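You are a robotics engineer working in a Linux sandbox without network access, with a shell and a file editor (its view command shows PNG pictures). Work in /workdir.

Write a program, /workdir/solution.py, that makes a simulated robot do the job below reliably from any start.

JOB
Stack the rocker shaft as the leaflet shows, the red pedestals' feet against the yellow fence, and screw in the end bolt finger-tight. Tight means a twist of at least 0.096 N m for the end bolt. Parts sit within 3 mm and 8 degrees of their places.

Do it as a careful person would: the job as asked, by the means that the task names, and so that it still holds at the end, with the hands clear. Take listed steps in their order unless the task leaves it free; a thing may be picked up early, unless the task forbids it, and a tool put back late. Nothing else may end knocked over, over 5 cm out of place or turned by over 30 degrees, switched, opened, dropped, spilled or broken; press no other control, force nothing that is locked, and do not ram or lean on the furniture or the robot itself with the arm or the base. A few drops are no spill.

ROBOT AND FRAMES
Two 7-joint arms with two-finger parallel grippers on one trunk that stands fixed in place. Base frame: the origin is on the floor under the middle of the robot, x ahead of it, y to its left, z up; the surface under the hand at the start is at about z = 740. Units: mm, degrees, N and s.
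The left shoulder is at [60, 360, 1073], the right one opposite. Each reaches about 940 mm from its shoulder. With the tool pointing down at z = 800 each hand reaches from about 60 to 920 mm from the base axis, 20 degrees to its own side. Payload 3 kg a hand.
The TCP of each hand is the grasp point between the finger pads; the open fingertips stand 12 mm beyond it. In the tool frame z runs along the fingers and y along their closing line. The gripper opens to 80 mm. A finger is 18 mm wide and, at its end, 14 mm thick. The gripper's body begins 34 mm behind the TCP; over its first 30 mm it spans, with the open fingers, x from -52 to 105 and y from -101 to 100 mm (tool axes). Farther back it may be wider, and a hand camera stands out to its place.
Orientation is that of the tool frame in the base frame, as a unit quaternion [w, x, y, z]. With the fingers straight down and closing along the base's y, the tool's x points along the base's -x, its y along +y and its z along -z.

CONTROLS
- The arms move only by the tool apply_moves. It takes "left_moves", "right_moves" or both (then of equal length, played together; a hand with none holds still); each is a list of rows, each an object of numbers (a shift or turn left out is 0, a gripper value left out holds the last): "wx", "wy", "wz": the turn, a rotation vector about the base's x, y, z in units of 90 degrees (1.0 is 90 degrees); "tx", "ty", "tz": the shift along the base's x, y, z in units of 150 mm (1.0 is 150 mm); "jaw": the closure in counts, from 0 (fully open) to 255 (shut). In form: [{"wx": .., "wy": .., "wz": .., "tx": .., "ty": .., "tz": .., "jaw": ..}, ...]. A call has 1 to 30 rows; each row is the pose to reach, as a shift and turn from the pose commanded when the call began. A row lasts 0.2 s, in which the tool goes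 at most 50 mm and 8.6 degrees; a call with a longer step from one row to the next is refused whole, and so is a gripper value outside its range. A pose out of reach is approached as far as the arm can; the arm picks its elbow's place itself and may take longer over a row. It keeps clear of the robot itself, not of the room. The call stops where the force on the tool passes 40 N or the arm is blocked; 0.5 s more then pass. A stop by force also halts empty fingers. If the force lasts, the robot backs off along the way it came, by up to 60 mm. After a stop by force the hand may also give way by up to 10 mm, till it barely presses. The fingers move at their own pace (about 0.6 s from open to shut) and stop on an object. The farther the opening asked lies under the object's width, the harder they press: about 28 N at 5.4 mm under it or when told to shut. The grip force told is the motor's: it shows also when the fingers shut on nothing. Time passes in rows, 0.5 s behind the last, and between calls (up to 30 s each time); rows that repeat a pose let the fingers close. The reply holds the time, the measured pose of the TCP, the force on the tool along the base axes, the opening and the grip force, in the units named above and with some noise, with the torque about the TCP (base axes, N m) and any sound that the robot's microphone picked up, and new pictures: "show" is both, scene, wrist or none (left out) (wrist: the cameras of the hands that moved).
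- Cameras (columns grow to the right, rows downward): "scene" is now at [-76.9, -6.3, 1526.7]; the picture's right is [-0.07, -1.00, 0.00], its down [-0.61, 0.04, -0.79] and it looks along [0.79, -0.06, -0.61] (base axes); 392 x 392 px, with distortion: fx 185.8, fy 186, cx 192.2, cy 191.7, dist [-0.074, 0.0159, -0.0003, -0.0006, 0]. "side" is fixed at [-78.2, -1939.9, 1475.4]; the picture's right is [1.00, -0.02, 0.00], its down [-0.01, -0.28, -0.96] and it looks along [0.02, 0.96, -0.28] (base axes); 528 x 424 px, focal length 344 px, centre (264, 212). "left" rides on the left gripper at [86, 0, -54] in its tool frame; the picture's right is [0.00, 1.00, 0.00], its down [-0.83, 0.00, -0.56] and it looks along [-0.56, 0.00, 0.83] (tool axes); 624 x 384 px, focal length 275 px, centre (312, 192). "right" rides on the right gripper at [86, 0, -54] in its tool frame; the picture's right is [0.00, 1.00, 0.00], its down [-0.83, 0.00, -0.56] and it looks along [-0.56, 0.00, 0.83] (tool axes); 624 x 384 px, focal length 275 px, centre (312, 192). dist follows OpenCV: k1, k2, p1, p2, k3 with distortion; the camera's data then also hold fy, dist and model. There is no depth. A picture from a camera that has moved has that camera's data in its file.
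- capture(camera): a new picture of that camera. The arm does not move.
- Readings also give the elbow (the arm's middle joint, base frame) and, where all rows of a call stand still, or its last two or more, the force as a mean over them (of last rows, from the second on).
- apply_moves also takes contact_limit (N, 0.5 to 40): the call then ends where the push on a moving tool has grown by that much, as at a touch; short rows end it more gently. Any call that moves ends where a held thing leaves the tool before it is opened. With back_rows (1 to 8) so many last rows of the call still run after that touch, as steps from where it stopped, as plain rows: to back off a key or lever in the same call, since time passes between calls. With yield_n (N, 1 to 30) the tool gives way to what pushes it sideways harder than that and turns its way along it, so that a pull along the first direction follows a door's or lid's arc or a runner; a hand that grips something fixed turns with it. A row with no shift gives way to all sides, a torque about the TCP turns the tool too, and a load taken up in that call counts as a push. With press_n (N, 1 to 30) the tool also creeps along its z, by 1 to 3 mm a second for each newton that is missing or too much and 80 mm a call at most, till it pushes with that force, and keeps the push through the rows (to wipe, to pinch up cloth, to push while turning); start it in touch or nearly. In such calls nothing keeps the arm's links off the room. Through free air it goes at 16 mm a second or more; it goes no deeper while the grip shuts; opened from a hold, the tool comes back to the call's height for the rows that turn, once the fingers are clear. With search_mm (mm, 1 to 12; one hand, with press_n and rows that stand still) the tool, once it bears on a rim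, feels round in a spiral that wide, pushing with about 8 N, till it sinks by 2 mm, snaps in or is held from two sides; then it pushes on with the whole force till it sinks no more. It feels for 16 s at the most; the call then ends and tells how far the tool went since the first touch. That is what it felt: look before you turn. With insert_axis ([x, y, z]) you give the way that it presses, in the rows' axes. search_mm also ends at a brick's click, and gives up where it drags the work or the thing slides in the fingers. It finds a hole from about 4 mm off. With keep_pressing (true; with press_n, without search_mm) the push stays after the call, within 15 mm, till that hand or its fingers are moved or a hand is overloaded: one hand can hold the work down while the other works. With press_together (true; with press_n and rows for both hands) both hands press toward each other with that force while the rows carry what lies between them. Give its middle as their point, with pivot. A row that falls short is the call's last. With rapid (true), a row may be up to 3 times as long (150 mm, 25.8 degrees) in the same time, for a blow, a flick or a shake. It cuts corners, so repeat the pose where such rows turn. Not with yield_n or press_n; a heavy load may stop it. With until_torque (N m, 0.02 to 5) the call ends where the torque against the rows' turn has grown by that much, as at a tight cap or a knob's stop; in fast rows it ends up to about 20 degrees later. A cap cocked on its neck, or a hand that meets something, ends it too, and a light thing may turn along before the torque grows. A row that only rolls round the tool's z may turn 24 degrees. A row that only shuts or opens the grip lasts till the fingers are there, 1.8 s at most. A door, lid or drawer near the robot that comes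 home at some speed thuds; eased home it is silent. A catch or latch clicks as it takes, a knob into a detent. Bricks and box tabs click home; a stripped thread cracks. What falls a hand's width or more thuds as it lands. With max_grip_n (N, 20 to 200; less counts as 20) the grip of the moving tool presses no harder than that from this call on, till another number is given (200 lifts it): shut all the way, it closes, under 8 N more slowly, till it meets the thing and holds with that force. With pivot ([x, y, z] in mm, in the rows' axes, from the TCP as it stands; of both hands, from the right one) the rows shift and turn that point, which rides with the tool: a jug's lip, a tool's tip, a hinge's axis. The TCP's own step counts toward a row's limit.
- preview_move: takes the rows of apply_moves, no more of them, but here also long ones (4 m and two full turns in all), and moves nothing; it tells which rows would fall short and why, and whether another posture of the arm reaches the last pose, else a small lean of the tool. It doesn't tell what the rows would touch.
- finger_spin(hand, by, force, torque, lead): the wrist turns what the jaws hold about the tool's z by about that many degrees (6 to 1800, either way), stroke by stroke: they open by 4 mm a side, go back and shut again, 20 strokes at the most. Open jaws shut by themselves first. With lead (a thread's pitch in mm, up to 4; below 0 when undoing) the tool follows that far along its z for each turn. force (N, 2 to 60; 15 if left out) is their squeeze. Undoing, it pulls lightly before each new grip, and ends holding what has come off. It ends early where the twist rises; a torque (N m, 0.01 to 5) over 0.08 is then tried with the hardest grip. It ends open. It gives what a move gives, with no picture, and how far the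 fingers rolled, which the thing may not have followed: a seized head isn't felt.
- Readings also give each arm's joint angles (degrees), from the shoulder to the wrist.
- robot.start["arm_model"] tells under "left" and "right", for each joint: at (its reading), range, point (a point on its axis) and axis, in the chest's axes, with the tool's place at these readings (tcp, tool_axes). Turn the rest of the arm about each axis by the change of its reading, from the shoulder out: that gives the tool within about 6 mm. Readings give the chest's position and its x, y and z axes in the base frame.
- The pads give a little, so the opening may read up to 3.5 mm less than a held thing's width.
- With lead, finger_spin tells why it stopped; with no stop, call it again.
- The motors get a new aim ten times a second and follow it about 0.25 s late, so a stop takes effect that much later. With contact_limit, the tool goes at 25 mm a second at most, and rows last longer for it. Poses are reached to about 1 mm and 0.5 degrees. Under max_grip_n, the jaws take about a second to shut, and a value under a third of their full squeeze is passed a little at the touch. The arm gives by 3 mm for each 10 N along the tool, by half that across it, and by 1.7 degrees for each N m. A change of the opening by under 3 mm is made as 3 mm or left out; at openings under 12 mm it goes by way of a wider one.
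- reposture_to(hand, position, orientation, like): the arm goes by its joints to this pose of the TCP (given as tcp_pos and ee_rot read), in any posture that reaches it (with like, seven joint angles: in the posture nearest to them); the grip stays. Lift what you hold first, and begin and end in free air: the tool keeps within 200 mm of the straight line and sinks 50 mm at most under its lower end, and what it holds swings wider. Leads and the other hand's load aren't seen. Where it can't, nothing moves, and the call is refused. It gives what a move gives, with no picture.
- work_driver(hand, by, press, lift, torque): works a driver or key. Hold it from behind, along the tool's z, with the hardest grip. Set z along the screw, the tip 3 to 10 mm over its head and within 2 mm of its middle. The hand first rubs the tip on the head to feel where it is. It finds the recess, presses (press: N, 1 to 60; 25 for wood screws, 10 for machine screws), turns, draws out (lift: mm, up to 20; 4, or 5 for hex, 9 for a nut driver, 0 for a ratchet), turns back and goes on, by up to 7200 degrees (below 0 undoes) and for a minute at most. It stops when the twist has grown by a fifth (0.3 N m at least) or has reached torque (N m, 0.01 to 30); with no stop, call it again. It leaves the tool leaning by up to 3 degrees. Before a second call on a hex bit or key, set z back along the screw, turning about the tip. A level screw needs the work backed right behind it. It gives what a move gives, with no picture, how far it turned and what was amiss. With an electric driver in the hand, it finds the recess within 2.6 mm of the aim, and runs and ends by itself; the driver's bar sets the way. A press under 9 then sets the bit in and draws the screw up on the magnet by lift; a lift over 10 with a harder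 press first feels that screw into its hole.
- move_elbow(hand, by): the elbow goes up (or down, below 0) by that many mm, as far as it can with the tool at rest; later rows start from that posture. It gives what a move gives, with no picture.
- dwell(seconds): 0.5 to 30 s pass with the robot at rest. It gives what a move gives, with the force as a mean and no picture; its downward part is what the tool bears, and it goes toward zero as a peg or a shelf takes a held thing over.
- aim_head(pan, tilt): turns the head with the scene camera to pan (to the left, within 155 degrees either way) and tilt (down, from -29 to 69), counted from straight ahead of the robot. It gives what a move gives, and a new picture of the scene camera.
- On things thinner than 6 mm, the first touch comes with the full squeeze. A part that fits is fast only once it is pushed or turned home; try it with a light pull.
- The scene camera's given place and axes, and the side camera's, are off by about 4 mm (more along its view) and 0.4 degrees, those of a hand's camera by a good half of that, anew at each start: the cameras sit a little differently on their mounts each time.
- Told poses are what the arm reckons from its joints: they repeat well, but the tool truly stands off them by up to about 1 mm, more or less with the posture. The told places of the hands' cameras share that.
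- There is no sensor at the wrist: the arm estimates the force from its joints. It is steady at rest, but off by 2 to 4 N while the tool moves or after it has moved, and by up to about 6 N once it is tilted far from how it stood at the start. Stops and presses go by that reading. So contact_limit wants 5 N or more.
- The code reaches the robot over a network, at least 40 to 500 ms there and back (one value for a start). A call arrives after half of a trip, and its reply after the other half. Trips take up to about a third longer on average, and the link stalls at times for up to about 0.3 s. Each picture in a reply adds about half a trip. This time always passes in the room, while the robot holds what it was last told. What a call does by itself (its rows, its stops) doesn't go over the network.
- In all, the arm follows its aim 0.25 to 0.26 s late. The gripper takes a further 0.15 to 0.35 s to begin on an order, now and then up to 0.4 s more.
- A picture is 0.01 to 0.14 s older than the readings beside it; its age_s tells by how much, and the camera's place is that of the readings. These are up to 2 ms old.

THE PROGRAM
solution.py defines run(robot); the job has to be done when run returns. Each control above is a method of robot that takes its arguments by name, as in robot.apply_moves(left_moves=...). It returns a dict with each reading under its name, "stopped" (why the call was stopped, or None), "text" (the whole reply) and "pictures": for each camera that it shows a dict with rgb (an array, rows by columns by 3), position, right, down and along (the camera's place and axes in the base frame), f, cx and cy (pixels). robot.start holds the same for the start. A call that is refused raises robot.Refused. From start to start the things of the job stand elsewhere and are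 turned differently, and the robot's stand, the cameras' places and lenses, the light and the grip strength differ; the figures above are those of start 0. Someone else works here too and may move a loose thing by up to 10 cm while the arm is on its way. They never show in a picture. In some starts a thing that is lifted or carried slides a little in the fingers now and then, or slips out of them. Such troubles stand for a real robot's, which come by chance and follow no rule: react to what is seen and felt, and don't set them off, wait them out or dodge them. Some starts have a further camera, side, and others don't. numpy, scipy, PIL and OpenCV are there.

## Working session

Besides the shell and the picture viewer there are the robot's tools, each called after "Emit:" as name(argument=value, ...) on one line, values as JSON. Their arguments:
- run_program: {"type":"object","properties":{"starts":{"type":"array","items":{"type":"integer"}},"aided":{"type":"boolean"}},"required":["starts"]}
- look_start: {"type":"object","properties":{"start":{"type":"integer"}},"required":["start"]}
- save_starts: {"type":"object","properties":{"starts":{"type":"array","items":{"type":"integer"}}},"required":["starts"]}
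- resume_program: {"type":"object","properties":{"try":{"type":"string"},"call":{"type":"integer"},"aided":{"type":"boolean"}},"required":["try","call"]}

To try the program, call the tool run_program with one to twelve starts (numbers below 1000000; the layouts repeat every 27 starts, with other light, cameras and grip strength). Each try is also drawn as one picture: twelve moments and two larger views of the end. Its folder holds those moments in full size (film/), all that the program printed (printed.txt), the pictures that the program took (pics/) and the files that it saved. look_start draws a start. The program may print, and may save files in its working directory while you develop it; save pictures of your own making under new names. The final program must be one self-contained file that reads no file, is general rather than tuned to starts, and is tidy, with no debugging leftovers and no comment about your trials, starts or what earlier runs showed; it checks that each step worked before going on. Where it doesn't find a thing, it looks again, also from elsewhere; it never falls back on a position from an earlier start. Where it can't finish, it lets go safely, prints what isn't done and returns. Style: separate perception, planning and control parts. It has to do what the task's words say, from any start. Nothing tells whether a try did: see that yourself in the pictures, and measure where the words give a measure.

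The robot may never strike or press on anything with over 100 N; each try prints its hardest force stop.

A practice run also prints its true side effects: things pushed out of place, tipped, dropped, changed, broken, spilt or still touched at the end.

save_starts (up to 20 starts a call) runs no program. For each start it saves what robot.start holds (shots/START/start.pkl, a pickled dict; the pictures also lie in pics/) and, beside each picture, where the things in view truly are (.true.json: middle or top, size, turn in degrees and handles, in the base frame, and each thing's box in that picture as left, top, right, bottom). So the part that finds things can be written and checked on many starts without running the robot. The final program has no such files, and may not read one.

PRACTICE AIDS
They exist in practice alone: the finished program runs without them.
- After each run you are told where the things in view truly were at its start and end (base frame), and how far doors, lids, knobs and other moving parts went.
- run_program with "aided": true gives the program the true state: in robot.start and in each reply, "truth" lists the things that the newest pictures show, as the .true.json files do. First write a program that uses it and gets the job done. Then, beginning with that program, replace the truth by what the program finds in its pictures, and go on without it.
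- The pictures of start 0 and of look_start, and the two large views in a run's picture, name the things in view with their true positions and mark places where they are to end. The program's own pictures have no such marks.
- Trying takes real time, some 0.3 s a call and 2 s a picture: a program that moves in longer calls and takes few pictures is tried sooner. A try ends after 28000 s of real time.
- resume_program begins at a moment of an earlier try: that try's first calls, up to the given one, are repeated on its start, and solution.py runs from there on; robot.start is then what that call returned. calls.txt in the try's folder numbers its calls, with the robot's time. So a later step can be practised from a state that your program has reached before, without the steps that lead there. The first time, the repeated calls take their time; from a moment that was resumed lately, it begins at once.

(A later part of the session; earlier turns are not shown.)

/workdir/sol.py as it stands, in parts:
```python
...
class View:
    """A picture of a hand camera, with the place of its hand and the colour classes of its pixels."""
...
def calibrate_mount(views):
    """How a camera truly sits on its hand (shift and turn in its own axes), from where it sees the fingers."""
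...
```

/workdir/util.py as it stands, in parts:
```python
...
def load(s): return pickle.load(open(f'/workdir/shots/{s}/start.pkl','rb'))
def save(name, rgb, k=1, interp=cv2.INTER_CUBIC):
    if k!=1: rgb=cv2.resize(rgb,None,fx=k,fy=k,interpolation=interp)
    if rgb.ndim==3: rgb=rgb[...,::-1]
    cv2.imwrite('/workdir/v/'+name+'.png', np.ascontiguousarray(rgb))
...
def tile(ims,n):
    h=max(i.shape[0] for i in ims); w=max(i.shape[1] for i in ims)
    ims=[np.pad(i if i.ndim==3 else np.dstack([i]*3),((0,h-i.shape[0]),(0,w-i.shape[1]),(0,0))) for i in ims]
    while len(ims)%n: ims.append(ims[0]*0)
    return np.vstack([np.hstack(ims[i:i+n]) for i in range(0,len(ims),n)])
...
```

```bash
cd /workdir && cat src/a_base.py src/c_view.py
```

```text
"""Stack a rocker shaft as its leaflet shows and screw in the end bolt.

Each part is found with the hand cameras, picked up and threaded onto the top of the shaft.  The hand
then swings round the part, which the shaft keeps level, until it reaches in from the front, and so
can take the part all the way down to its seat.

Units are mm, degrees and N.  A hand pose is [x, y, z, yaw, pitch]: at yaw 0 and pitch 0 the fingers
point down with the camera on the robot's side, and a negative pitch swings the camera upward.
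"""
from dataclasses import dataclass, field, replace
from itertools import product

import cv2
import numpy as np
from scipy.ndimage import map_coordinates
from scipy.optimize import least_squares
from scipy.spatial.transform import Rotation

# ======================================================================================================
# Geometry
# ======================================================================================================

HANDS = ("left", "right")
UP = np.array([0.0, 0.0, 1.0])


def rot_y(angle):
    c, s = np.cos(np.radians(angle)), np.sin(np.radians(angle))
    return np.array([[c, 0, s], [0, 1, 0], [-s, 0, c]])


def rot_z(angle):
    c, s = np.cos(np.radians(angle)), np.sin(np.radians(angle))
    return np.array([[c, -s, 0], [s, c, 0], [0, 0, 1]])


def wrap(angle):
    return (angle + 180) % 360 - 180


def tool_axes(yaw, pitch):
    return rot_z(yaw) @ rot_y(180 - pitch)


def hand_pose(point, yaw, pitch, at=(0, 0, 0)):
    """The hand pose that puts the tool-frame point `at` on `point`."""
    return np.r_[np.asarray(point, float) - tool_axes(yaw, pitch) @ np.asarray(at, float), yaw, pitch]


def at_height(pose, z):
    return np.r_[pose[:2], z, pose[3:]]


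def moved(pose, x=0.0, y=0.0, z=0.0):
    return pose + np.array([x, y, z, 0, 0])


def between(start, end, step, turn, about=(0, 0, 0)):
    """Poses from `start` (left out) to `end`, the tool-frame point `about` going in a straight line."""
    a, b = (pose[:3] + tool_axes(*pose[3:]) @ np.asarray(about, float) for pose in (start, end))
    angles = end[3:] - start[3:]
    count = int(np.ceil(max(np.linalg.norm(b - a) / step, np.linalg.norm(angles) / turn, 1)))
    return [hand_pose(a + (b - a) * k, *(start[3:] + angles * k), about) for k in np.arange(1, count + 1) / count]


def circle(radius, count=24):
    angles = np.arange(count) * 2 * np.pi / count
    return radius * np.c_[np.cos(angles), np.sin(angles)]


def rectangle(x0, x1, y0, y1):
    return np.array([[x0, y0], [x1, y0], [x1, y1], [x0, y1]], float)


def grid(*axes):
    return np.stack(np.meshgrid(*axes, indexing="ij"), -1).reshape(-1, len(axes)).astype(float)


def span(reach, step):
    return np.arange(-reach, reach + step / 2, step)


def along_outline(outline, z, spacing, closed=True):
    """Points on a level outline, with their tangents."""
    corners = np.c_[np.asarray(outline, float), np.full(len(outline), z)]
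    points, tangents = [], []
    for a, b in zip(corners, np.roll(corners, -1, 0) if closed else corners[1:]):
        length = np.linalg.norm(b - a)
        count = max(1, round(length / spacing))
        points.append(a + (np.arange(count)[:, None] + 0.5) / count * (b - a))
        tangents.append(np.tile((b - a) / length, (count, 1)))
    return np.vstack(points), np.vstack(tangents)


def joined(*pieces):
    return tuple(np.concatenate(column) for column in zip(*pieces))


# ======================================================================================================
# Perception: pictures and the fitting of edges
# ======================================================================================================

CAMERA_TILT = 34.2
CAMERA_PLACE = np.array([85.3, 0.0, -53.8])
CAMERA_AXES = rot_y(-CAMERA_TILT) @ rot_z(90)

# Corners of a finger in the tool frame, y counted outward from the face of its pad.
FINGER_CORNERS = np.array([[8.39, 9.35, 10.61], [8.5, 9.41, -4.97], [8.8, 8.04, -5.01], [-8.5, 7.86, -5.1],
                           [-8.78, 0.13, -4.64], [6.98, -0.18, 11.52], [8.44, 14.38, 10.54],
                           [8.38, 14.48, -2.82], [9.98, 25.52, -21.84]])
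FINGER_EDGES = ((0, 1), (2, 3), (3, 4), (5, 0), (7, 6), (8, 7))
# Boxes that hold one finger, as (x, y, z) ranges in the same measure.
FINGER_BOXES = (((-9, 9), (0, 14.5), (-5, 12)), ((-10, 10), (7.5, 21), (-14, -3)), ((-11, 11), (7.5, 26.5), (-34, -14)))


def ramp(value, low, high):
    return np.clip((value - low) / (high - low), 0, 1)


class View:
    """A picture of a hand camera, with the place of its hand and the colour classes of its pixels."""

    def __init__(self, reply, hand, mount_error):
        picture = reply["pictures"][hand]
        told = np.stack([picture["right"], picture["down"], picture["along"]], 1)
        self.axes = Rotation.from_matrix(told @ CAMERA_AXES.T).as_matrix()
        self.tcp = np.array(reply[hand + "_tcp_pos"], float)
        self.opening = reply[hand + "_grip_width"]
        self.focal = picture["f"]
        self.centre = np.array([picture["cx"], picture["cy"]]) - 0.5
        self.mount_error = mount_error
        self.rgb = np.asarray(picture["rgb"], np.float32)
        self.size = np.array(self.rgb.shape[1::-1])
        red, green, blue = np.log(cv2.GaussianBlur(self.rgb, (0, 0), 0.8) + 6).transpose(2, 0, 1)
        purple, warm = (red + blue) / 2 - green, (red - blue) / 2
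        table = (purple < -0.08) & (np.abs(warm + 0.04) < 0.2)
        table |= not table.any()
        self.purple, self.warm = purple - np.median(purple[table]), warm - np.median(warm[table])
        self.light = green - np.median(green[table])

    def colour(self, name):
        """How far each pixel, from 0 to 1, has this colour; measured against the green of the table."""
        purple, warm = self.purple, self.warm
        if name == "red":
            return ramp(purple, 0.18, 0.32)
        if name == "blue":
            return ramp(warm, -0.12, -0.3)
        if name == "yellow":
            return ramp(warm, 0.16, 0.32) * ramp(purple, 0.1, 0.03)
        if name == "copper":
            return ramp(warm, 0.25, 0.4) * ramp(purple, 0.15, 0.23)
        if name == "wood":
            return ramp(warm, 0.16, 0.28) * ramp(purple, 0.0, 0.06) * ramp(purple, 0.35, 0.25)
        if name == "grey":
            return ramp(purple, 0.04, 0.1) * ramp(np.abs(warm - 0.04), 0.26, 0.16)
        return np.maximum(ramp(purple, 0.04, 0.1), ramp(np.abs(warm), 0.14, 0.28))

    @property
    def eye(self):
        return self.tcp + self.axes @ (CAMERA_PLACE + CAMERA_AXES @ self.mount_error[:3])

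    def project_tool(self, points, error=None):
        error = self.mount_error if error is None else error
        axes = CAMERA_AXES @ Rotation.from_rotvec(error[3:], degrees=True).as_matrix()
        local = (points - CAMERA_PLACE - CAMERA_AXES @ error[:3]) @ axes
        return self.centre + self.focal * local[..., :2] / np.maximum(local[..., 2:], 1)

    def project(self, points):
        return self.project_tool((points - self.tcp) @ self.axes)

    def blank(self):
        return np.zeros(self.rgb.shape[:2], np.uint8)

    def fill(self, mask, pixels, value=1):
        hull = cv2.convexHull(np.round(np.clip(pixels, -3000, 3000) * 8).astype(np.int32))
        cv2.fillConvexPoly(mask, hull, value, shift=3)

    def finger_mask(self, grow=1.0):
        mask = self.blank()
        for side, box in product((-1, 1), FINGER_BOXES):
            corners = grid(*(np.array(box) + [-grow, grow])) + [0, self.opening / 2, 0]
            self.fill(mask, self.project_tool(corners * [1, side, 1]))
        return mask

    def lookup(self, image, pixels, outside=0):
        cols, rows = np.moveaxis(np.round(pixels).astype(int), -1, 0)
        inside = (cols >= 0) & (cols < self.size[0]) & (rows >= 0) & (rows < self.size[1])
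        return np.where(inside, image[rows * inside, cols * inside], outside)


def normals_of(pixels, ahead):
    tangent = ahead - pixels
    tangent /= np.linalg.norm(tangent, axis=-1, keepdims=True) + 1e-9
    return np.stack([-tangent[..., 1], tangent[..., 0]], -1)


def find_edges(image, pixels, normals, reach):
    """The offset along each normal of the strongest step near it, and the height of that step.

    In an image of one channel only steps that rise along the normal count."""
    offsets = span(reach + 1, 0.25)
    sideways = normals[:, ::-1] * [1, -1]
    spots = pixels[:, None] + offsets[:, None] * normals[:, None]
    profile = np.mean([cv2.remap(image, (spots + k * sideways[:, None]).astype(np.float32), None, cv2.INTER_CUBIC,
                                 borderMode=cv2.BORDER_REPLICATE) for k in (-1, 0, 1)], 0)
    steps = profile[:, 8:] - profile[:, :-8]
    steps = np.linalg.norm(steps, axis=2) if steps.ndim == 3 else steps
    offsets = offsets[4:-4]
    best = np.argmax(steps * (1 - 0.4 * (offsets / reach) ** 2), 1)
    rows = np.arange(len(pixels))
    for _ in range(3):
        best = np.clip(best, 1, len(offsets) - 2)
        best += np.argmax([steps[rows, best + k] for k in (-1, 0, 1)], 0) - 1
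    peak = (best > 0) & (best < len(offsets) - 1)
    best = np.clip(best, 1, len(offsets) - 2)
    before, top, after = (steps[rows, best + k] for k in (-1, 0, 1))
    fine = np.clip(0.5 * (before - after) / np.minimum(before - 2 * top + after, -1e-6), -1, 1)
    return offsets[best] + 0.25 * fine, top * peak


def fit_edges(images, model, guess, spread, reaches, least_step, noise=0.3, usable=None):
    """Fit the parameters of `model`, which gives for each image its edge pixels and pixels just ahead of them.

    `spread` tells how far each parameter may stray from the guess.  Returns the parameters and the
    share of the edge points that were found where the model has them."""
    guess = np.array(guess, float)
    params = guess
    for reach in reaches:
        found = []
        for k, (image, (pixels, ahead)) in enumerate(zip(images, model(params))):
            normals = normals_of(pixels, ahead)
            offset, height = find_edges(image, pixels, normals, reach)
            seen = np.all((pixels > 2) & (pixels < np.array(image.shape[1::-1]) - 3), 1)
            if usable is not None:
                seen &= usable(k, pixels)
            found.append((pixels + offset[:, None] * normals, normals, seen & (height > least_step), seen))

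        def misses(x):
            return np.concatenate([((pixels - spots) * normals).sum(1)[good]
                                   for (pixels, _), (spots, normals, good, _) in zip(model(x), found)])

        def residuals(x):
            miss = misses(x) / (noise * max(1, reach / 2))
            return np.r_[np.sign(miss) * np.sqrt(2 * np.log1p(miss * miss / 2)), (x - guess) / spread]

        params = least_squares(residuals, params, x_scale=spread, diff_step=None, max_nfev=12).x
    return params, np.sum(np.abs(misses(params)) < 0.8) / max(1, sum(seen.sum() for *_, seen in found))


def finger_edges(opening):
    """Points on the edges of both fingers and points just ahead, the brighter side to their right."""
    shares = np.linspace(0.15, 0.85, 8)[:, None]
    points, ahead = [], []
    for side, (a, b) in product((-1, 1), FINGER_EDGES):
        a, b = ((FINGER_CORNERS[k] + [0, opening / 2, 0]) * [1, side, 1] for k in (a, b))
        points.append(a + shares * (b - a))
        ahead.append(points[-1] - side * 0.01 * (b - a))
    return np.vstack(points), np.vstack(ahead)


def calibrate_mount(views):
    """How a camera truly sits on its hand (shift and turn in its own axes), from where it sees the fingers."""
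    images = [np.ascontiguousarray(view.rgb[..., 1]) for view in views]
    edges = [finger_edges(view.opening) for view in views]

    def model(error):
        return [tuple(view.project_tool(p, error) for p in pair) for view, pair in zip(views, edges)]

    slopes = [[cv2.Sobel(cv2.GaussianBlur(image, (0, 0), 1.5), -1, *order) for order in ((1, 0), (0, 1))]
              for image in images]
    shifts = grid(span(24, 1), span(24, 1))
    trials = []
    for depth in span(14, 1):
        score = 0
        for view, (across, down), (pixels, ahead) in zip(views, slopes, model(np.array([0, 0, depth, 0, 0, 0]))):
            normals, spots = normals_of(pixels, ahead), pixels + shifts[:, None]
            rise = view.lookup(across, spots) * normals[:, 0] + view.lookup(down, spots) * normals[:, 1]
            score = score + np.tanh(rise / 80).sum(1)
        trials.append((score.max(), *(-shifts[score.argmax()] * (90 - depth) / views[0].focal), depth, 0, 0, 0))
    return fit_edges(images, model, max(trials)[1:], np.array([3, 3, 6, 0.1, 0.1, 0.1]), (3, 3, 1.5, 1.5), 8, 0.15)
```

```bash
cd /workdir && cat src/h_arm.py c1.py util.py kin.py build.sh
```

```text
# ======================================================================================================
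# Control: one arm
# ======================================================================================================

FREE_STEP, CARRY_STEP, TURN_STEP = 45.0, 30.0, 8.0  # per row of a call


class Arm:
    """Moves one hand through poses and keeps track of its readings."""

    def __init__(self, robot, hand):
        self.robot, self.hand = robot, hand
        self.reply = robot.start
        self.mount_error = np.zeros(6)
        self.pose = np.zeros(5)
        self.take_measured_pose()

    def reading(self, name):
        return np.array(self.reply[f"{self.hand}_{name}"], float)

    @property
    def opening(self):
        return float(self.reading("grip_width"))

    @property
    def joints(self):
        return self.reading("joint angles")

    def measured(self):
        axes = Rotation.from_quat(np.roll(self.reading("ee_rot"), -1)).as_matrix()
        yaw = self.pose[3] + wrap(np.degrees(np.arctan2(-axes[0, 1], axes[1, 1])) - self.pose[3])
        return np.r_[self.reading("tcp_pos"), yaw, np.degrees(np.arctan2(-axes[2, 0], -axes[2, 2]))], axes

    def take_measured_pose(self):
        self.pose, self.axes = self.measured()

    def play(self, poses, opening=None, look=False, **options):
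        """Run one row for each pose.  Tells whether the hand got to the end."""
        for first in range(0, len(poses), 30):
            chunk, rows = poses[first:first + 30], []
            for pose in chunk:
                turn = Rotation.from_matrix(tool_axes(*pose[3:]) @ self.axes.T).as_rotvec(degrees=True)
                values = np.r_[(pose[:3] - self.pose[:3]) / 150, turn / 90]
                rows.append(dict(zip(("tx", "ty", "tz", "wx", "wy", "wz"), map(float, values))))
                if opening is not None:
                    rows[-1]["jaw"] = float(np.clip(255 * (1 - opening / 80), 0, 255))
            show = "wrist" if look and first + 30 >= len(poses) else "none"
            self.reply = self.robot.apply_moves(**{self.hand + "_moves": rows}, show=show, **options)
            began = self.pose
            self.pose, self.axes = chunk[-1].copy(), tool_axes(*chunk[-1][3:])
            miss = self.measured()[0] - self.pose
            if self.reply["stopped"] or np.linalg.norm(miss[:3]) > 7 or np.abs(miss[3:]).max() > 4:
                place = self.reading("tcp_pos")
                self.pose = min([began, *chunk], key=lambda pose: np.linalg.norm(pose[:3] - place))
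                self.take_measured_pose()
                return False
        return True

    def move(self, *stops, step=FREE_STEP, turn=TURN_STEP, about=(0, 0, 0), rest=0, **options):
        poses = [self.pose]
        for stop in stops:
            poses += between(poses[-1], stop, step, turn, about)
        return self.play(poses[1:] + poses[-1:] * rest, **options)

    def settle(self, pose, **options):
        """In free air, take out what is left between the measured pose and this one."""
        self.take_measured_pose()
        return self.move(pose, rest=1, **options)

    def set_opening(self, opening):
        self.play([self.pose], opening)
        return self.opening

    def view(self):
        """The picture of the last reply, or else a new one."""
        if self.hand not in (self.reply.get("pictures") or {}):
            self.play([self.pose], look=True)
        return View(self.reply, self.hand, self.mount_error)

import pickle
def coarse_stand(views):
    fence=grid([32,37],span(18,9),np.arange(785,1006,20))
    inner,outer=(along_outline(rectangle(-r,r,-r,r),748,16)[0] for r in (54,63))
    cand=grid(np.arange(520,900,4),span(240,4),[0]); sc=0
    for v in views:
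        grey=v.colour('grey')
        sc=sc+v.lookup(v.colour('yellow'),v.project(cand[:,None]+fence)).mean(1)+v.lookup(grey,v.project(cand[:,None]+inner)).mean(1)-v.lookup(grey,v.project(cand[:,None]+outer)).mean(1)
    return cand[sc>sc.max()*.98].mean(0)
def run(robot):
    arms={h:Arm(robot,h) for h in HANDS}; views=[]; D={}
    sg={'left':1,'right':-1}
    def keep(a,n): D[a.hand+'_'+n]={k:v for k,v in a.reply.items() if k!='text'}; return a.view()
    park=lambda h,y:np.array([470,sg[h]*400,1090,y,0.])
    arms['right'].move(park('right',90))
    for h,a in arms.items():
        Y=-180*sg[h]
        a.move(hand_pose([560,sg[h]*200,1150],Y,-CAMERA_TILT,CAMERA_PLACE),opening=80,rest=2,look=True); vs=[keep(a,'s0')]
        a.move(hand_pose([730,sg[h]*200,1150],Y,-CAMERA_TILT,CAMERA_PLACE),opening=14,rest=3,look=True); vs.append(keep(a,'s1'))
        a.move(hand_pose([700,sg[h]*60,1160],Y,-CAMERA_TILT,CAMERA_PLACE),opening=45,rest=3,look=True); vs.append(keep(a,'s2'))
        e,ok=calibrate_mount(vs); a.mount_error=e
        for v in vs: v.mount_error=e
        views+=vs; S=coarse_stand(views)
        a.move(np.array([S[0]-65,S[1],1060,Y,0]),opening=80,rest=2,look=True); keep(a,'t0')
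        a.move(np.array([S[0]-10,S[1],1055,Y,0]),rest=2,look=True); keep(a,'t1')
        a.move(park(h,Y/2))
        print(h,e.round(1),round(ok,2),S[:2].round())
    pickle.dump(D,open('D.pkl','wb'))
import pickle, numpy as np, cv2, json
def load(s): return pickle.load(open(f'/workdir/shots/{s}/start.pkl','rb'))
def save(name, rgb, k=1, interp=cv2.INTER_CUBIC):
    if k!=1: rgb=cv2.resize(rgb,None,fx=k,fy=k,interpolation=interp)
    if rgb.ndim==3: rgb=rgb[...,::-1]
    cv2.imwrite('/workdir/v/'+name+'.png', np.ascontiguousarray(rgb))
def project(cam,P):
    P=np.asarray(P,float)-cam['position']
    x=P@cam['right']; y=P@cam['down']; z=P@cam['along']
    u=x/z; v=y/z
    if 'dist' in cam:
        k1,k2,p1,p2,k3=cam['dist']; r2=u*u+v*v; s=1+k1*r2+k2*r2*r2+k3*r2**3
        u,v=u*s+2*p1*u*v+p2*(r2+2*u*u), v*s+p1*(r2+2*v*v)+2*p2*u*v
    return np.stack([cam['cx']+cam['f']*u, cam['cy']+cam.get('fy',cam['f'])*v],-1)
def ortho(cam,x0,x1,y0,y1,z,res=1.0):
    xs=np.arange(x1,x0,-res); ys=np.arange(y1,y0,-res)
    X,Y=np.meshgrid(xs,ys,indexing='ij')
    uv=project(cam,np.stack([X,Y,np.full_like(X,z)],-1)).astype(np.float32)-0.5
    return cv2.remap(cam['rgb'],uv[...,0],uv[...,1],cv2.INTER_CUBIC)
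def truth(s):
    import glob
    seen={}
    for f in glob.glob(f'/workdir/shots/{s}/pics/*.true.json'):
        for t in json.load(open(f))['things']: seen[(t['name'],tuple(t['centre']))]=t
    return list(seen.values())
def cam_of(path):
    d=pickle.load(open(path,'rb')); return list(d['pictures'].values())[0]
def ray(cam,uv):
    uv=np.asarray(uv,float)
    d=(uv[...,0:1]-cam['cx'])/cam['f']*cam['right']+(uv[...,1:2]-cam['cy'])/cam['f']*cam['down']+cam['along']
    return d/np.linalg.norm(d,axis=-1,keepdims=True)
def onplane(cam,uv,z):
    d=ray(cam,uv); return cam['position']+d*((z-cam['position'][2])/d[...,2:3])
def tri(obs):
    A=np.zeros((3,3)); b=np.zeros(3)
    for cam,uv in obs:
        d=ray(cam,uv); M=np.eye(3)-np.outer(d,d); A+=M; b+=M@cam['position']
    p=np.linalg.solve(A,b)
    return p.round(2),[np.round(project(c,p)-uv,1) for c,uv in obs]
def gridcrop(cam,u0,u1,v0,v1,k=6,step=10):
    im=cv2.resize(cam['rgb'][v0:v1,u0:u1],None,fx=k,fy=k,interpolation=cv2.INTER_CUBIC).copy()
    for u in range(-(-u0//step)*step,u1,step):
        cv2.line(im,((u-u0)*k,0),((u-u0)*k,8),(255,255,0)); cv2.putText(im,str(u),((u-u0)*k-10,20),0,0.35,(255,255,0))
    for v in range(-(-v0//step)*step,v1,step):
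        cv2.line(im,(0,(v-v0)*k),(8,(v-v0)*k),(255,255,0)); cv2.putText(im,str(v),(10,(v-v0)*k+4),0,0.35,(255,255,0))
    return im
def pic(run,name):
    j=json.load(open(f'/workdir/runs/{run}/pics/{name}.json'))
    c={k:(np.array(v) if isinstance(v,list) else v) for k,v in j.items()}
    c['rgb']=cv2.imread(f'/workdir/runs/{run}/pics/{name}.png')[...,::-1].copy()
    return c
def tile(ims,n):
    h=max(i.shape[0] for i in ims); w=max(i.shape[1] for i in ims)
    ims=[np.pad(i if i.ndim==3 else np.dstack([i]*3),((0,h-i.shape[0]),(0,w-i.shape[1]),(0,0))) for i in ims]
    while len(ims)%n: ims.append(ims[0]*0)
    return np.vstack([np.hstack(ims[i:i+n]) for i in range(0,len(ims),n)])
from scipy.spatial.transform import Rotation as Rot
np.set_printoptions(suppress=True,linewidth=170)
a_=np.radians(34.2); M0=np.array([[0,-np.cos(a_),-np.sin(a_)],[1,0,0],[0,-np.sin(a_),np.cos(a_)]]); P0=np.array([85.3,0,-53.8])
E0=dict(right=np.array([.72,1.32,-6.88,0,.04,.02]),left=np.array([.42,-.79,.85,-.17,.03,-.39]))
def hcam(path,h=None,E=E0):
    d=pickle.load(open(path,'rb')); h=h or list(d['pictures'])[0]; c=dict(d['pictures'][h]); e=E[h]
    U,_,V=np.linalg.svd(np.stack([c['right'],c['down'],c['along']],1)); R=U@V@M0.T
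    c['tcp']=np.array(d[h+'_tcp_pos']); c['R']=R; c['w']=d[h+'_grip_width']
    c['position']=c['tcp']+R@(P0+M0@e[:3]); c['right'],c['down'],c['along']=(R@M0@Rot.from_rotvec(e[3:],degrees=True).as_matrix()).T
    return c
def last():
    import glob
    return sorted(glob.glob('/workdir/runs/*'))[-1]+'/'
import numpy as np
from scipy.spatial.transform import Rotation as Rot
def rod(a,t):
    K=np.array([[0,-a[2],a[1]],[a[2],0,-a[0]],[-a[1],a[0],0]]); return np.eye(3)+np.sin(t)*K+(1-np.cos(t))*K@K
class Kin:
    def __init__(s,start,h):
        m=start['arm_model'][h]; o=np.array(start['chest position'])
        s.q0=np.array(m['at']); s.lim=np.array(m['range']); s.P=np.array(m['point'])+o; s.A=np.array(m['axis']); s.A/=np.linalg.norm(s.A,axis=1,keepdims=True)
        s.t=np.array(m['tcp'])+o; s.R=Rot.from_matrix(np.array(m['tool_axes']).T).as_matrix()
    def fk(s,q):
        R=np.eye(3); t=np.zeros(3); P=[];A=[]
        for i in range(7):
            P.append(R@s.P[i]+t); A.append(R@s.A[i]); Q=rod(s.A[i],np.radians(q[i]-s.q0[i])); t=t+R@(s.P[i]-Q@s.P[i]); R=R@Q
        return R@s.t+t,R@s.R,np.array(P),np.array(A)
    def ik(s,p,R,q,n=60):
        q=np.array(q,float)
        for _ in range(n):
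            t,Rt,P,A=s.fk(q); e=np.r_[(p-t)/300,Rot.from_matrix(R@Rt.T).as_rotvec()]
            if np.abs(e).max()<1e-4: break
            J=np.vstack([np.cross(A,t-P).T/300,A.T]); d=J.T@np.linalg.solve(J@J.T+1e-3*np.eye(6),e)
            q=np.clip(q+np.degrees(d)*min(1,.3/np.abs(d).max()),s.lim[:,0],s.lim[:,1])
        return q,np.abs(e).max()
#!/bin/bash
cd /workdir; cat src/*.py "$@" > solution.py; cp solution.py sol.py
```

```bash
cd /workdir && cat ylib.py e9.py e12.py; ls runs; ls start0/pics
```

```text
import numpy as np, pickle, cv2
from scipy.spatial.transform import Rotation as Rot
np.set_printoptions(suppress=True,linewidth=200)
DOWN=np.array([[-1,0,0],[0,1,0],[0,0,-1.]])
def Rz(d): return Rot.from_euler('z',d,degrees=True).as_matrix()
def Ry(d): return Rot.from_euler('y',d,degrees=True).as_matrix()
def tool(yaw=0,pitch=0): return Rz(yaw)@Ry(-pitch)@DOWN
def q2R(q): return Rot.from_quat([q[1],q[2],q[3],q[0]]).as_matrix()
def U(a): return np.array([np.cos(np.radians(a)),np.sin(np.radians(a))])
class A:
    def __init__(s,robot,h,yaw=0):
        s.r=robot; s.h=h; s.L=robot.start; s.pose=np.array([0,0,0,yaw,0.]); s.sync()
    def sync(s):
        s.p=np.array(s.L[s.h+'_tcp_pos'],float); s.R=q2R(s.L[s.h+'_ee_rot'])
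        y=np.degrees(np.arctan2(-s.R[0,1],s.R[1,1])); y=s.pose[3]+(y-s.pose[3]+180)%360-180
        s.pose=np.r_[s.p,y,np.degrees(np.arctan2(-s.R[2,0],-s.R[2,2]))]
    def go(s,*ways,jaw=None,step=48,rot=8.4,hold=0,tip=0,**kw):
        P=[]; a=s.pose.copy(); tip=np.array([0,0,tip]) if np.isscalar(tip) else np.array(tip); a[:3]+=tool(a[3],a[4])@tip
        for b in ways:
            b=np.array(b,float); n=int(max(1,np.ceil(np.linalg.norm(b[:3]-a[:3])/step),np.ceil(np.hypot(*(b[3:]-a[3:]))/rot)))
            P+=[a+(b-a)*i/n for i in range(1,n+1)]; a=b
        P+=[a]*(hold+(not P))
        P=[np.r_[p[:3]-tool(p[3],p[4])@tip,p[3:]] for p in P]
        while P:
            part,P=P[:30],P[30:]; rows=[]
            for p in part:
                w=Rot.from_matrix(tool(p[3],p[4])@s.R.T).as_rotvec(degrees=True)
                row=dict(zip(('tx','ty','tz','wx','wy','wz'),map(float,np.r_[(p[:3]-s.p)/150,w/90])))
                if jaw is not None: row['jaw']=float(255*(1-jaw/80))
                rows.append(row)
            k=dict(kw)
            if P: k.pop('show',None)
            s.L=s.r.apply_moves(**{s.h+'_moves':rows},**k)
            s.pose=part[-1]; s.p=s.pose[:3].copy(); s.R=tool(*s.pose[3:])
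            if s.L['stopped'] or 'press_n' in kw or 'short' in s.extra(): s.sync(); s.say('  !!'); break
        return s.L
    def extra(s): return ' | '.join(l for l in s.L['text'].split('\n') if not l.startswith(('left_','right_','chest','head','t:','left joints','right joints')))
    def say(s,t='',q=False):
        L=s.L;h=s.h; R=q2R(L[h+'_ee_rot'])
        print(t,'t',L['t'],L[h+'_tcp_pos'],'pit %.1f'%np.degrees(np.arctan2(-R[2,0],-R[2,2])),'F',L[h+'_wrist_force'],'T',L[h+'_ft_torque'],'w',L[h+'_grip_width'],L[h+'_joint angles'] if q else '',(L['stopped'] or '')[:70],'THUD' if 'thud' in L['text'] else '')
    def shot(s,name,*ways,**kw):
        L=s.go(*ways,show='wrist',**kw); pickle.dump(L,open(name+'.pkl','wb')); return L
    def tr(s,near,r=30):
        for t in s.L.get('truth',[]):
            if np.hypot(t['centre'][0]-near[0],t['centre'][1]-near[1])<r: print('   T',t['name'],t['centre'],t['yaw'],t['tilt'])
    def camat(s,c,yaw,pitch=-34.2):
        return [*(np.array(c)-tool(yaw,pitch)@[86,0,-54]),yaw,pitch]
S=np.array([709.9,-0.3,1021.8])
def job(a,tag,g,gy,z,w,off,h,seat,bottom=740,depth=17,tip=None,P=-75):
    # off: bore relative to the TCP in the final orientation
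    Y=-180 if a.h=='left' else 180
    a.go([*g,1060,gy,0],jaw=w); a.shot(tag+'_top',a.camat([*g,bottom+145],gy),hold=1)
    a.go([*g,z+35,gy,0]); a.go([*g,z,gy,0],step=15,hold=1); a.go(jaw=0); a.say(tag+' grip')
    tip=np.array([0,0,z-(bottom+h/2)]) if tip is None else np.array(tip); c=S[:2]-off+[tip[0],0]; up=z-tip[2]-bottom
    a.go([*g,1060,gy,0],[*(S[:2]-off),1060,Y,0]); a.shot(tag+'_a',[*c,S[2]+up+4,Y,0],tip=tip,hold=2); a.tr(S,15)
    a.go([*c,S[2]-depth,Y,0],tip=tip,step=4,contact_limit=12,hold=2); a.say(' on')
    if a.L['stopped']: raise SystemExit
    for p in (-25,-50,P-4,P):
        a.go([*c,S[2]-depth,Y,p],tip=tip,hold=2); a.say(' piv',p==P)
        if a.L['stopped']: a.shot(tag+'_b'); raise SystemExit
    a.shot(tag+'_b'); a.tr(S,15)
    zz=max(seat+up+1,793) if 'p' not in tag else seat+up+14
    a.go([*c,zz+10,Y,P],tip=tip,step=20,hold=2); a.say(' low',True)
    a.go([*c,zz,Y,P],tip=tip,step=4,contact_limit=8,hold=2); a.say(' seat'); a.shot(tag+'_c')
    a.go(jaw=w,hold=2); a.say(' open')
    a.shot(tag+'_d',[c[0]-60,c[1],zz+15,Y,P],tip=tip); a.tr(S,15)
    a.go([c[0]-110,c[1],950,Y,-50],[c[0]-150,c[1],1060,Y,0])
def run(robot):
    l=A(robot,'left'); r=A(robot,'right'); Z=np.zeros(2)
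    job(r,'p1',np.array([576,-24])+(18-8.5)*U(265),85,758,52,np.array([-18,0]),18,788,tip=[7.5,0,9.5],P=-84,depth=16)
    r.go([480,-380,1100,0,0])
    job(l,'r2',[641,215]+2.2*U(175),-5,753.5,80,np.array([0,5]),14,806)
    l.go([480,380,1100,0,0])
    job(r,'s1',[497,-66],90,755,40,Z,20,820)
    job(r,'c1',[605,-125],90,772,40,Z,5,840,764,12)
    job(r,'b1',[749.4,-235.6],79,753.5,42,Z,10,845,740,14)
    r.go([480,-380,1100,0,0])
S=np.array([709.9,-0.3,1021.8])
def run(robot):
    r=A(robot,'right'); l=A(robot,'left')
    g=[654,-238]
    r.go([*g,1000,90,0]); r.shot('bolt_top',r.camat([*g,885],90),hold=1); r.tr(g)
    t=[t for t in r.L['truth'] if 'bolt' in t['name']]; print(t)
    r.shot('rack_top',r.camat([605,-200,900],90),hold=1)
    r.shot('banjo_top',r.camat([748,-243,880],90),hold=1)
    r.shot('side',[654,-250,830,90,40],hold=1)
    yaw=t[0]['yaw'] if t else 0
    gy=(yaw-60)%60+60
    r.go([*g,830,gy,0],jaw=36); r.shot('pre',[*g,790,gy,0]); r.shot('at',[*g,766,gy,0],step=10,hold=1); r.go(jaw=0); r.say('grip'); r.shot('held',[*g,800,gy,0],step=20); r.tr(g)
    r.go([*g,1060,gy,0],[*S[:2],1060,90,0],step=30); r.shot('over',[*S[:2],S[2]+26+4,90,0],hold=2); r.tr(S)
    r.go([*S[:2],S[2]+10,90,0],step=2,contact_limit=6,hold=2); r.say('in'); r.shot('in'); r.tr(S)
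    for i in range(3):
        r.L=robot.finger_spin(hand='right',by=1080,force=15,torque=0.15,lead=1.25); r.say('spin'); print(r.extra()); r.sync(); r.shot('spin%d'%i); r.tr(S)
003_start0
004_start0
005_start0
005_start15
005_start18
005_start4
005_start7
006_start0
007_start0
008_start0
009_start0
010_start0
011_start0
012_start0
013_start0
014_start0
015_start0
016_start0
017_start0
017_start4
018_start1
018_start10
018_start11
018_start12
018_start13
018_start2
018_start3
018_start5
018_start6
018_start7
018_start8
018_start9
019_start14
019_start15
019_start16
019_start17
019_start18
019_start19
019_start20
019_start21
019_start22
019_start23
019_start24
019_start25
020_start26
000_left.json
000_left.png
000_right.json
000_right.png
000_scene.json
000_scene.png
000_side.json
000_side.png
```

View /workdir/start0/pics/000_scene.png

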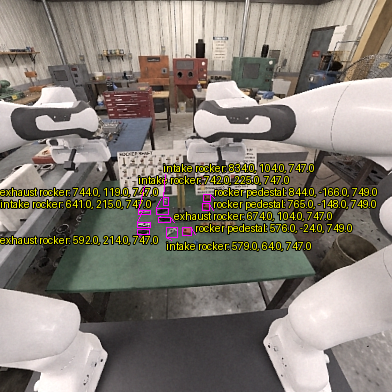

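```bash
cd /workdir && ./build.sh && cat > dev.py <<'E'
import pickle, glob, numpy as np, cv2, os
from util import save, tile
np.set_printoptions(suppress=True,linewidth=170,precision=2)
def D(s):
    return pickle.load(open(sorted(glob.glob(f'/workdir/runs/0{"[12]"}?_start{s}/D.pkl'))[-1],'rb'))
def things(d):
    seen={}
    for r in d.values():
        for t in r.get('truth',[]): seen[(t['name'],tuple(t['centre']))]=t
    return list(seen.values())
def mounts(s):
    import sol
    f=f'/workdir/v/mount{s}.pkl'
    if not os.path.exists(f):
        d=D(s); pickle.dump({h:sol.calibrate_mount([sol.View(d[f'{h}_s{k}'],h,np.zeros(6)) for k in range(3)])[0] for h in sol.HANDS},open(f,'wb'))
    return pickle.load(open(f,'rb'))
def views(s):
    import sol
    d=D(s); m=mounts(s)
    return {k:sol.View(r,k.split('_')[0],m[k.split('_')[0]]) for k,r in d.items()}
E
python3 -c "
from dev import *
d=D(5)
save('a',tile([d[h+'_'+k]['pictures'][h]['rgb'] for k in ('s0','s1','s2','t0','t1') for h in ('left','right')],2))
for t in things(d): print(t)
for s in range(27):
    print(s,len(things(D(s))),end='; '); mounts(s)
"
```

```text
{'name': 'exhaust rocker', 'centre': [427.0, 24.0, 747.0], 'size': [69.0, 28.0, 14.0], 'yaw': 23.0, 'tilt': 0, 'foot_top_z': [740.0, 754.0]}
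{'name': 'rocker pedestal', 'centre': [607.0, -191.0, 749.0], 'size': [38.0, 44.0, 18.0], 'yaw': -83.0, 'tilt': 0, 'foot_top_z': [740.0, 758.0]}
{'name': 'intake rocker', 'centre': [549.0, 51.0, 747.0], 'size': [69.0, 28.0, 14.0], 'yaw': -169.0, 'tilt': 0, 'foot_top_z': [740.0, 754.0]}
{'name': 'intake rocker', 'centre': [585.0, 155.0, 747.0], 'size': [69.0, 28.0, 14.0], 'yaw': 70.0, 'tilt': 0, 'foot_top_z': [740.0, 754.0]}
{'name': 'rocker pedestal', 'centre': [646.0, -335.0, 749.0], 'size': [38.0, 44.0, 18.0], 'yaw': -126.0, 'tilt': 0, 'foot_top_z': [740.0, 758.0]}
{'name': 'exhaust rocker', 'centre': [580.0, -36.0, 747.0], 'size': [69.0, 28.0, 14.0], 'yaw': -98.0, 'tilt': 0, 'foot_top_z': [740.0, 754.0]}
{'name': 'copper ring', 'centre': [463.0, -127.0, 766.0], 'size': [23.0, 23.0, 5.0], 'yaw': -120.0, 'tilt': 0, 'foot_top_z': [764.0, 769.0]}
{'name': 'oil feed banjo', 'centre': [749.0, -307.0, 745.0], 'size': [27.0, 42.0, 10.0], 'yaw': 51.0, 'tilt': 0, 'foot_top_z': [740.0, 750.0]}
{'name': 'copper ring', 'centre': [435.0, -169.0, 766.0], 'size': [23.0, 23.0, 5.0], 'yaw': -129.0, 'tilt': 0, 'foot_top_z': [764.0, 769.0]}
{'name': 'exhaust rocker', 'centre': [686.0, 36.0, 747.0], 'size': [69.0, 28.0, 14.0], 'yaw': 87.0, 'tilt': 0, 'foot_top_z': [740.0, 754.0]}
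{'name': 'rocker pedestal', 'centre': [752.0, -102.0, 749.0], 'size': [38.0, 44.0, 18.0], 'yaw': 124.0, 'tilt': 0, 'foot_top_z': [740.0, 758.0]}
{'name': 'intake rocker', 'centre': [654.0, 141.0, 747.0], 'size': [69.0, 28.0, 14.0], 'yaw': -84.0, 'tilt': 0, 'foot_top_z': [740.0, 754.0]}
{'name': 'spacer spring', 'centre': [791.0, -470.0, 750.0], 'size': [21.0, 21.0, 20.0], 'yaw': -75.0, 'tilt': 0, 'foot_top_z': [740.0, 760.0]}
{'name': 'intake rocker', 'centre': [759.0, -6.0, 747.0], 'size': [69.0, 28.0, 14.0], 'yaw': -126.0, 'tilt': 0, 'foot_top_z': [740.0, 754.0]}
{'name': 'rocker pedestal', 'centre': [674.0, -254.0, 749.0], 'size': [38.0, 44.0, 18.0], 'yaw': 13.0, 'tilt': 0, 'foot_top_z': [740.0, 758.0]}
{'name': 'exhaust rocker', 'centre': [691.0, 210.0, 747.0], 'size': [69.0, 28.0, 14.0], 'yaw': -179.0, 'tilt': 0, 'foot_top_z': [740.0, 754.0]}
{'name': 'spacer spring', 'centre': [405.0, -369.0, 750.0], 'size': [21.0, 21.0, 20.0], 'yaw': 111.0, 'tilt': 0, 'foot_top_z': [740.0, 760.0]}
0 17; 1 16; 2 18; 3 16; 4 18; 5 17; 6 18; 7 17; 8 16; 9 16; 10 16; 11 17; 12 19; 13 19; 14 16; 15 17; 16 17; 17 17; 18 18; 19 17; 20 18; 21 19; 22 18; 23 18; 24 17; 25 17; 26 18; 
```

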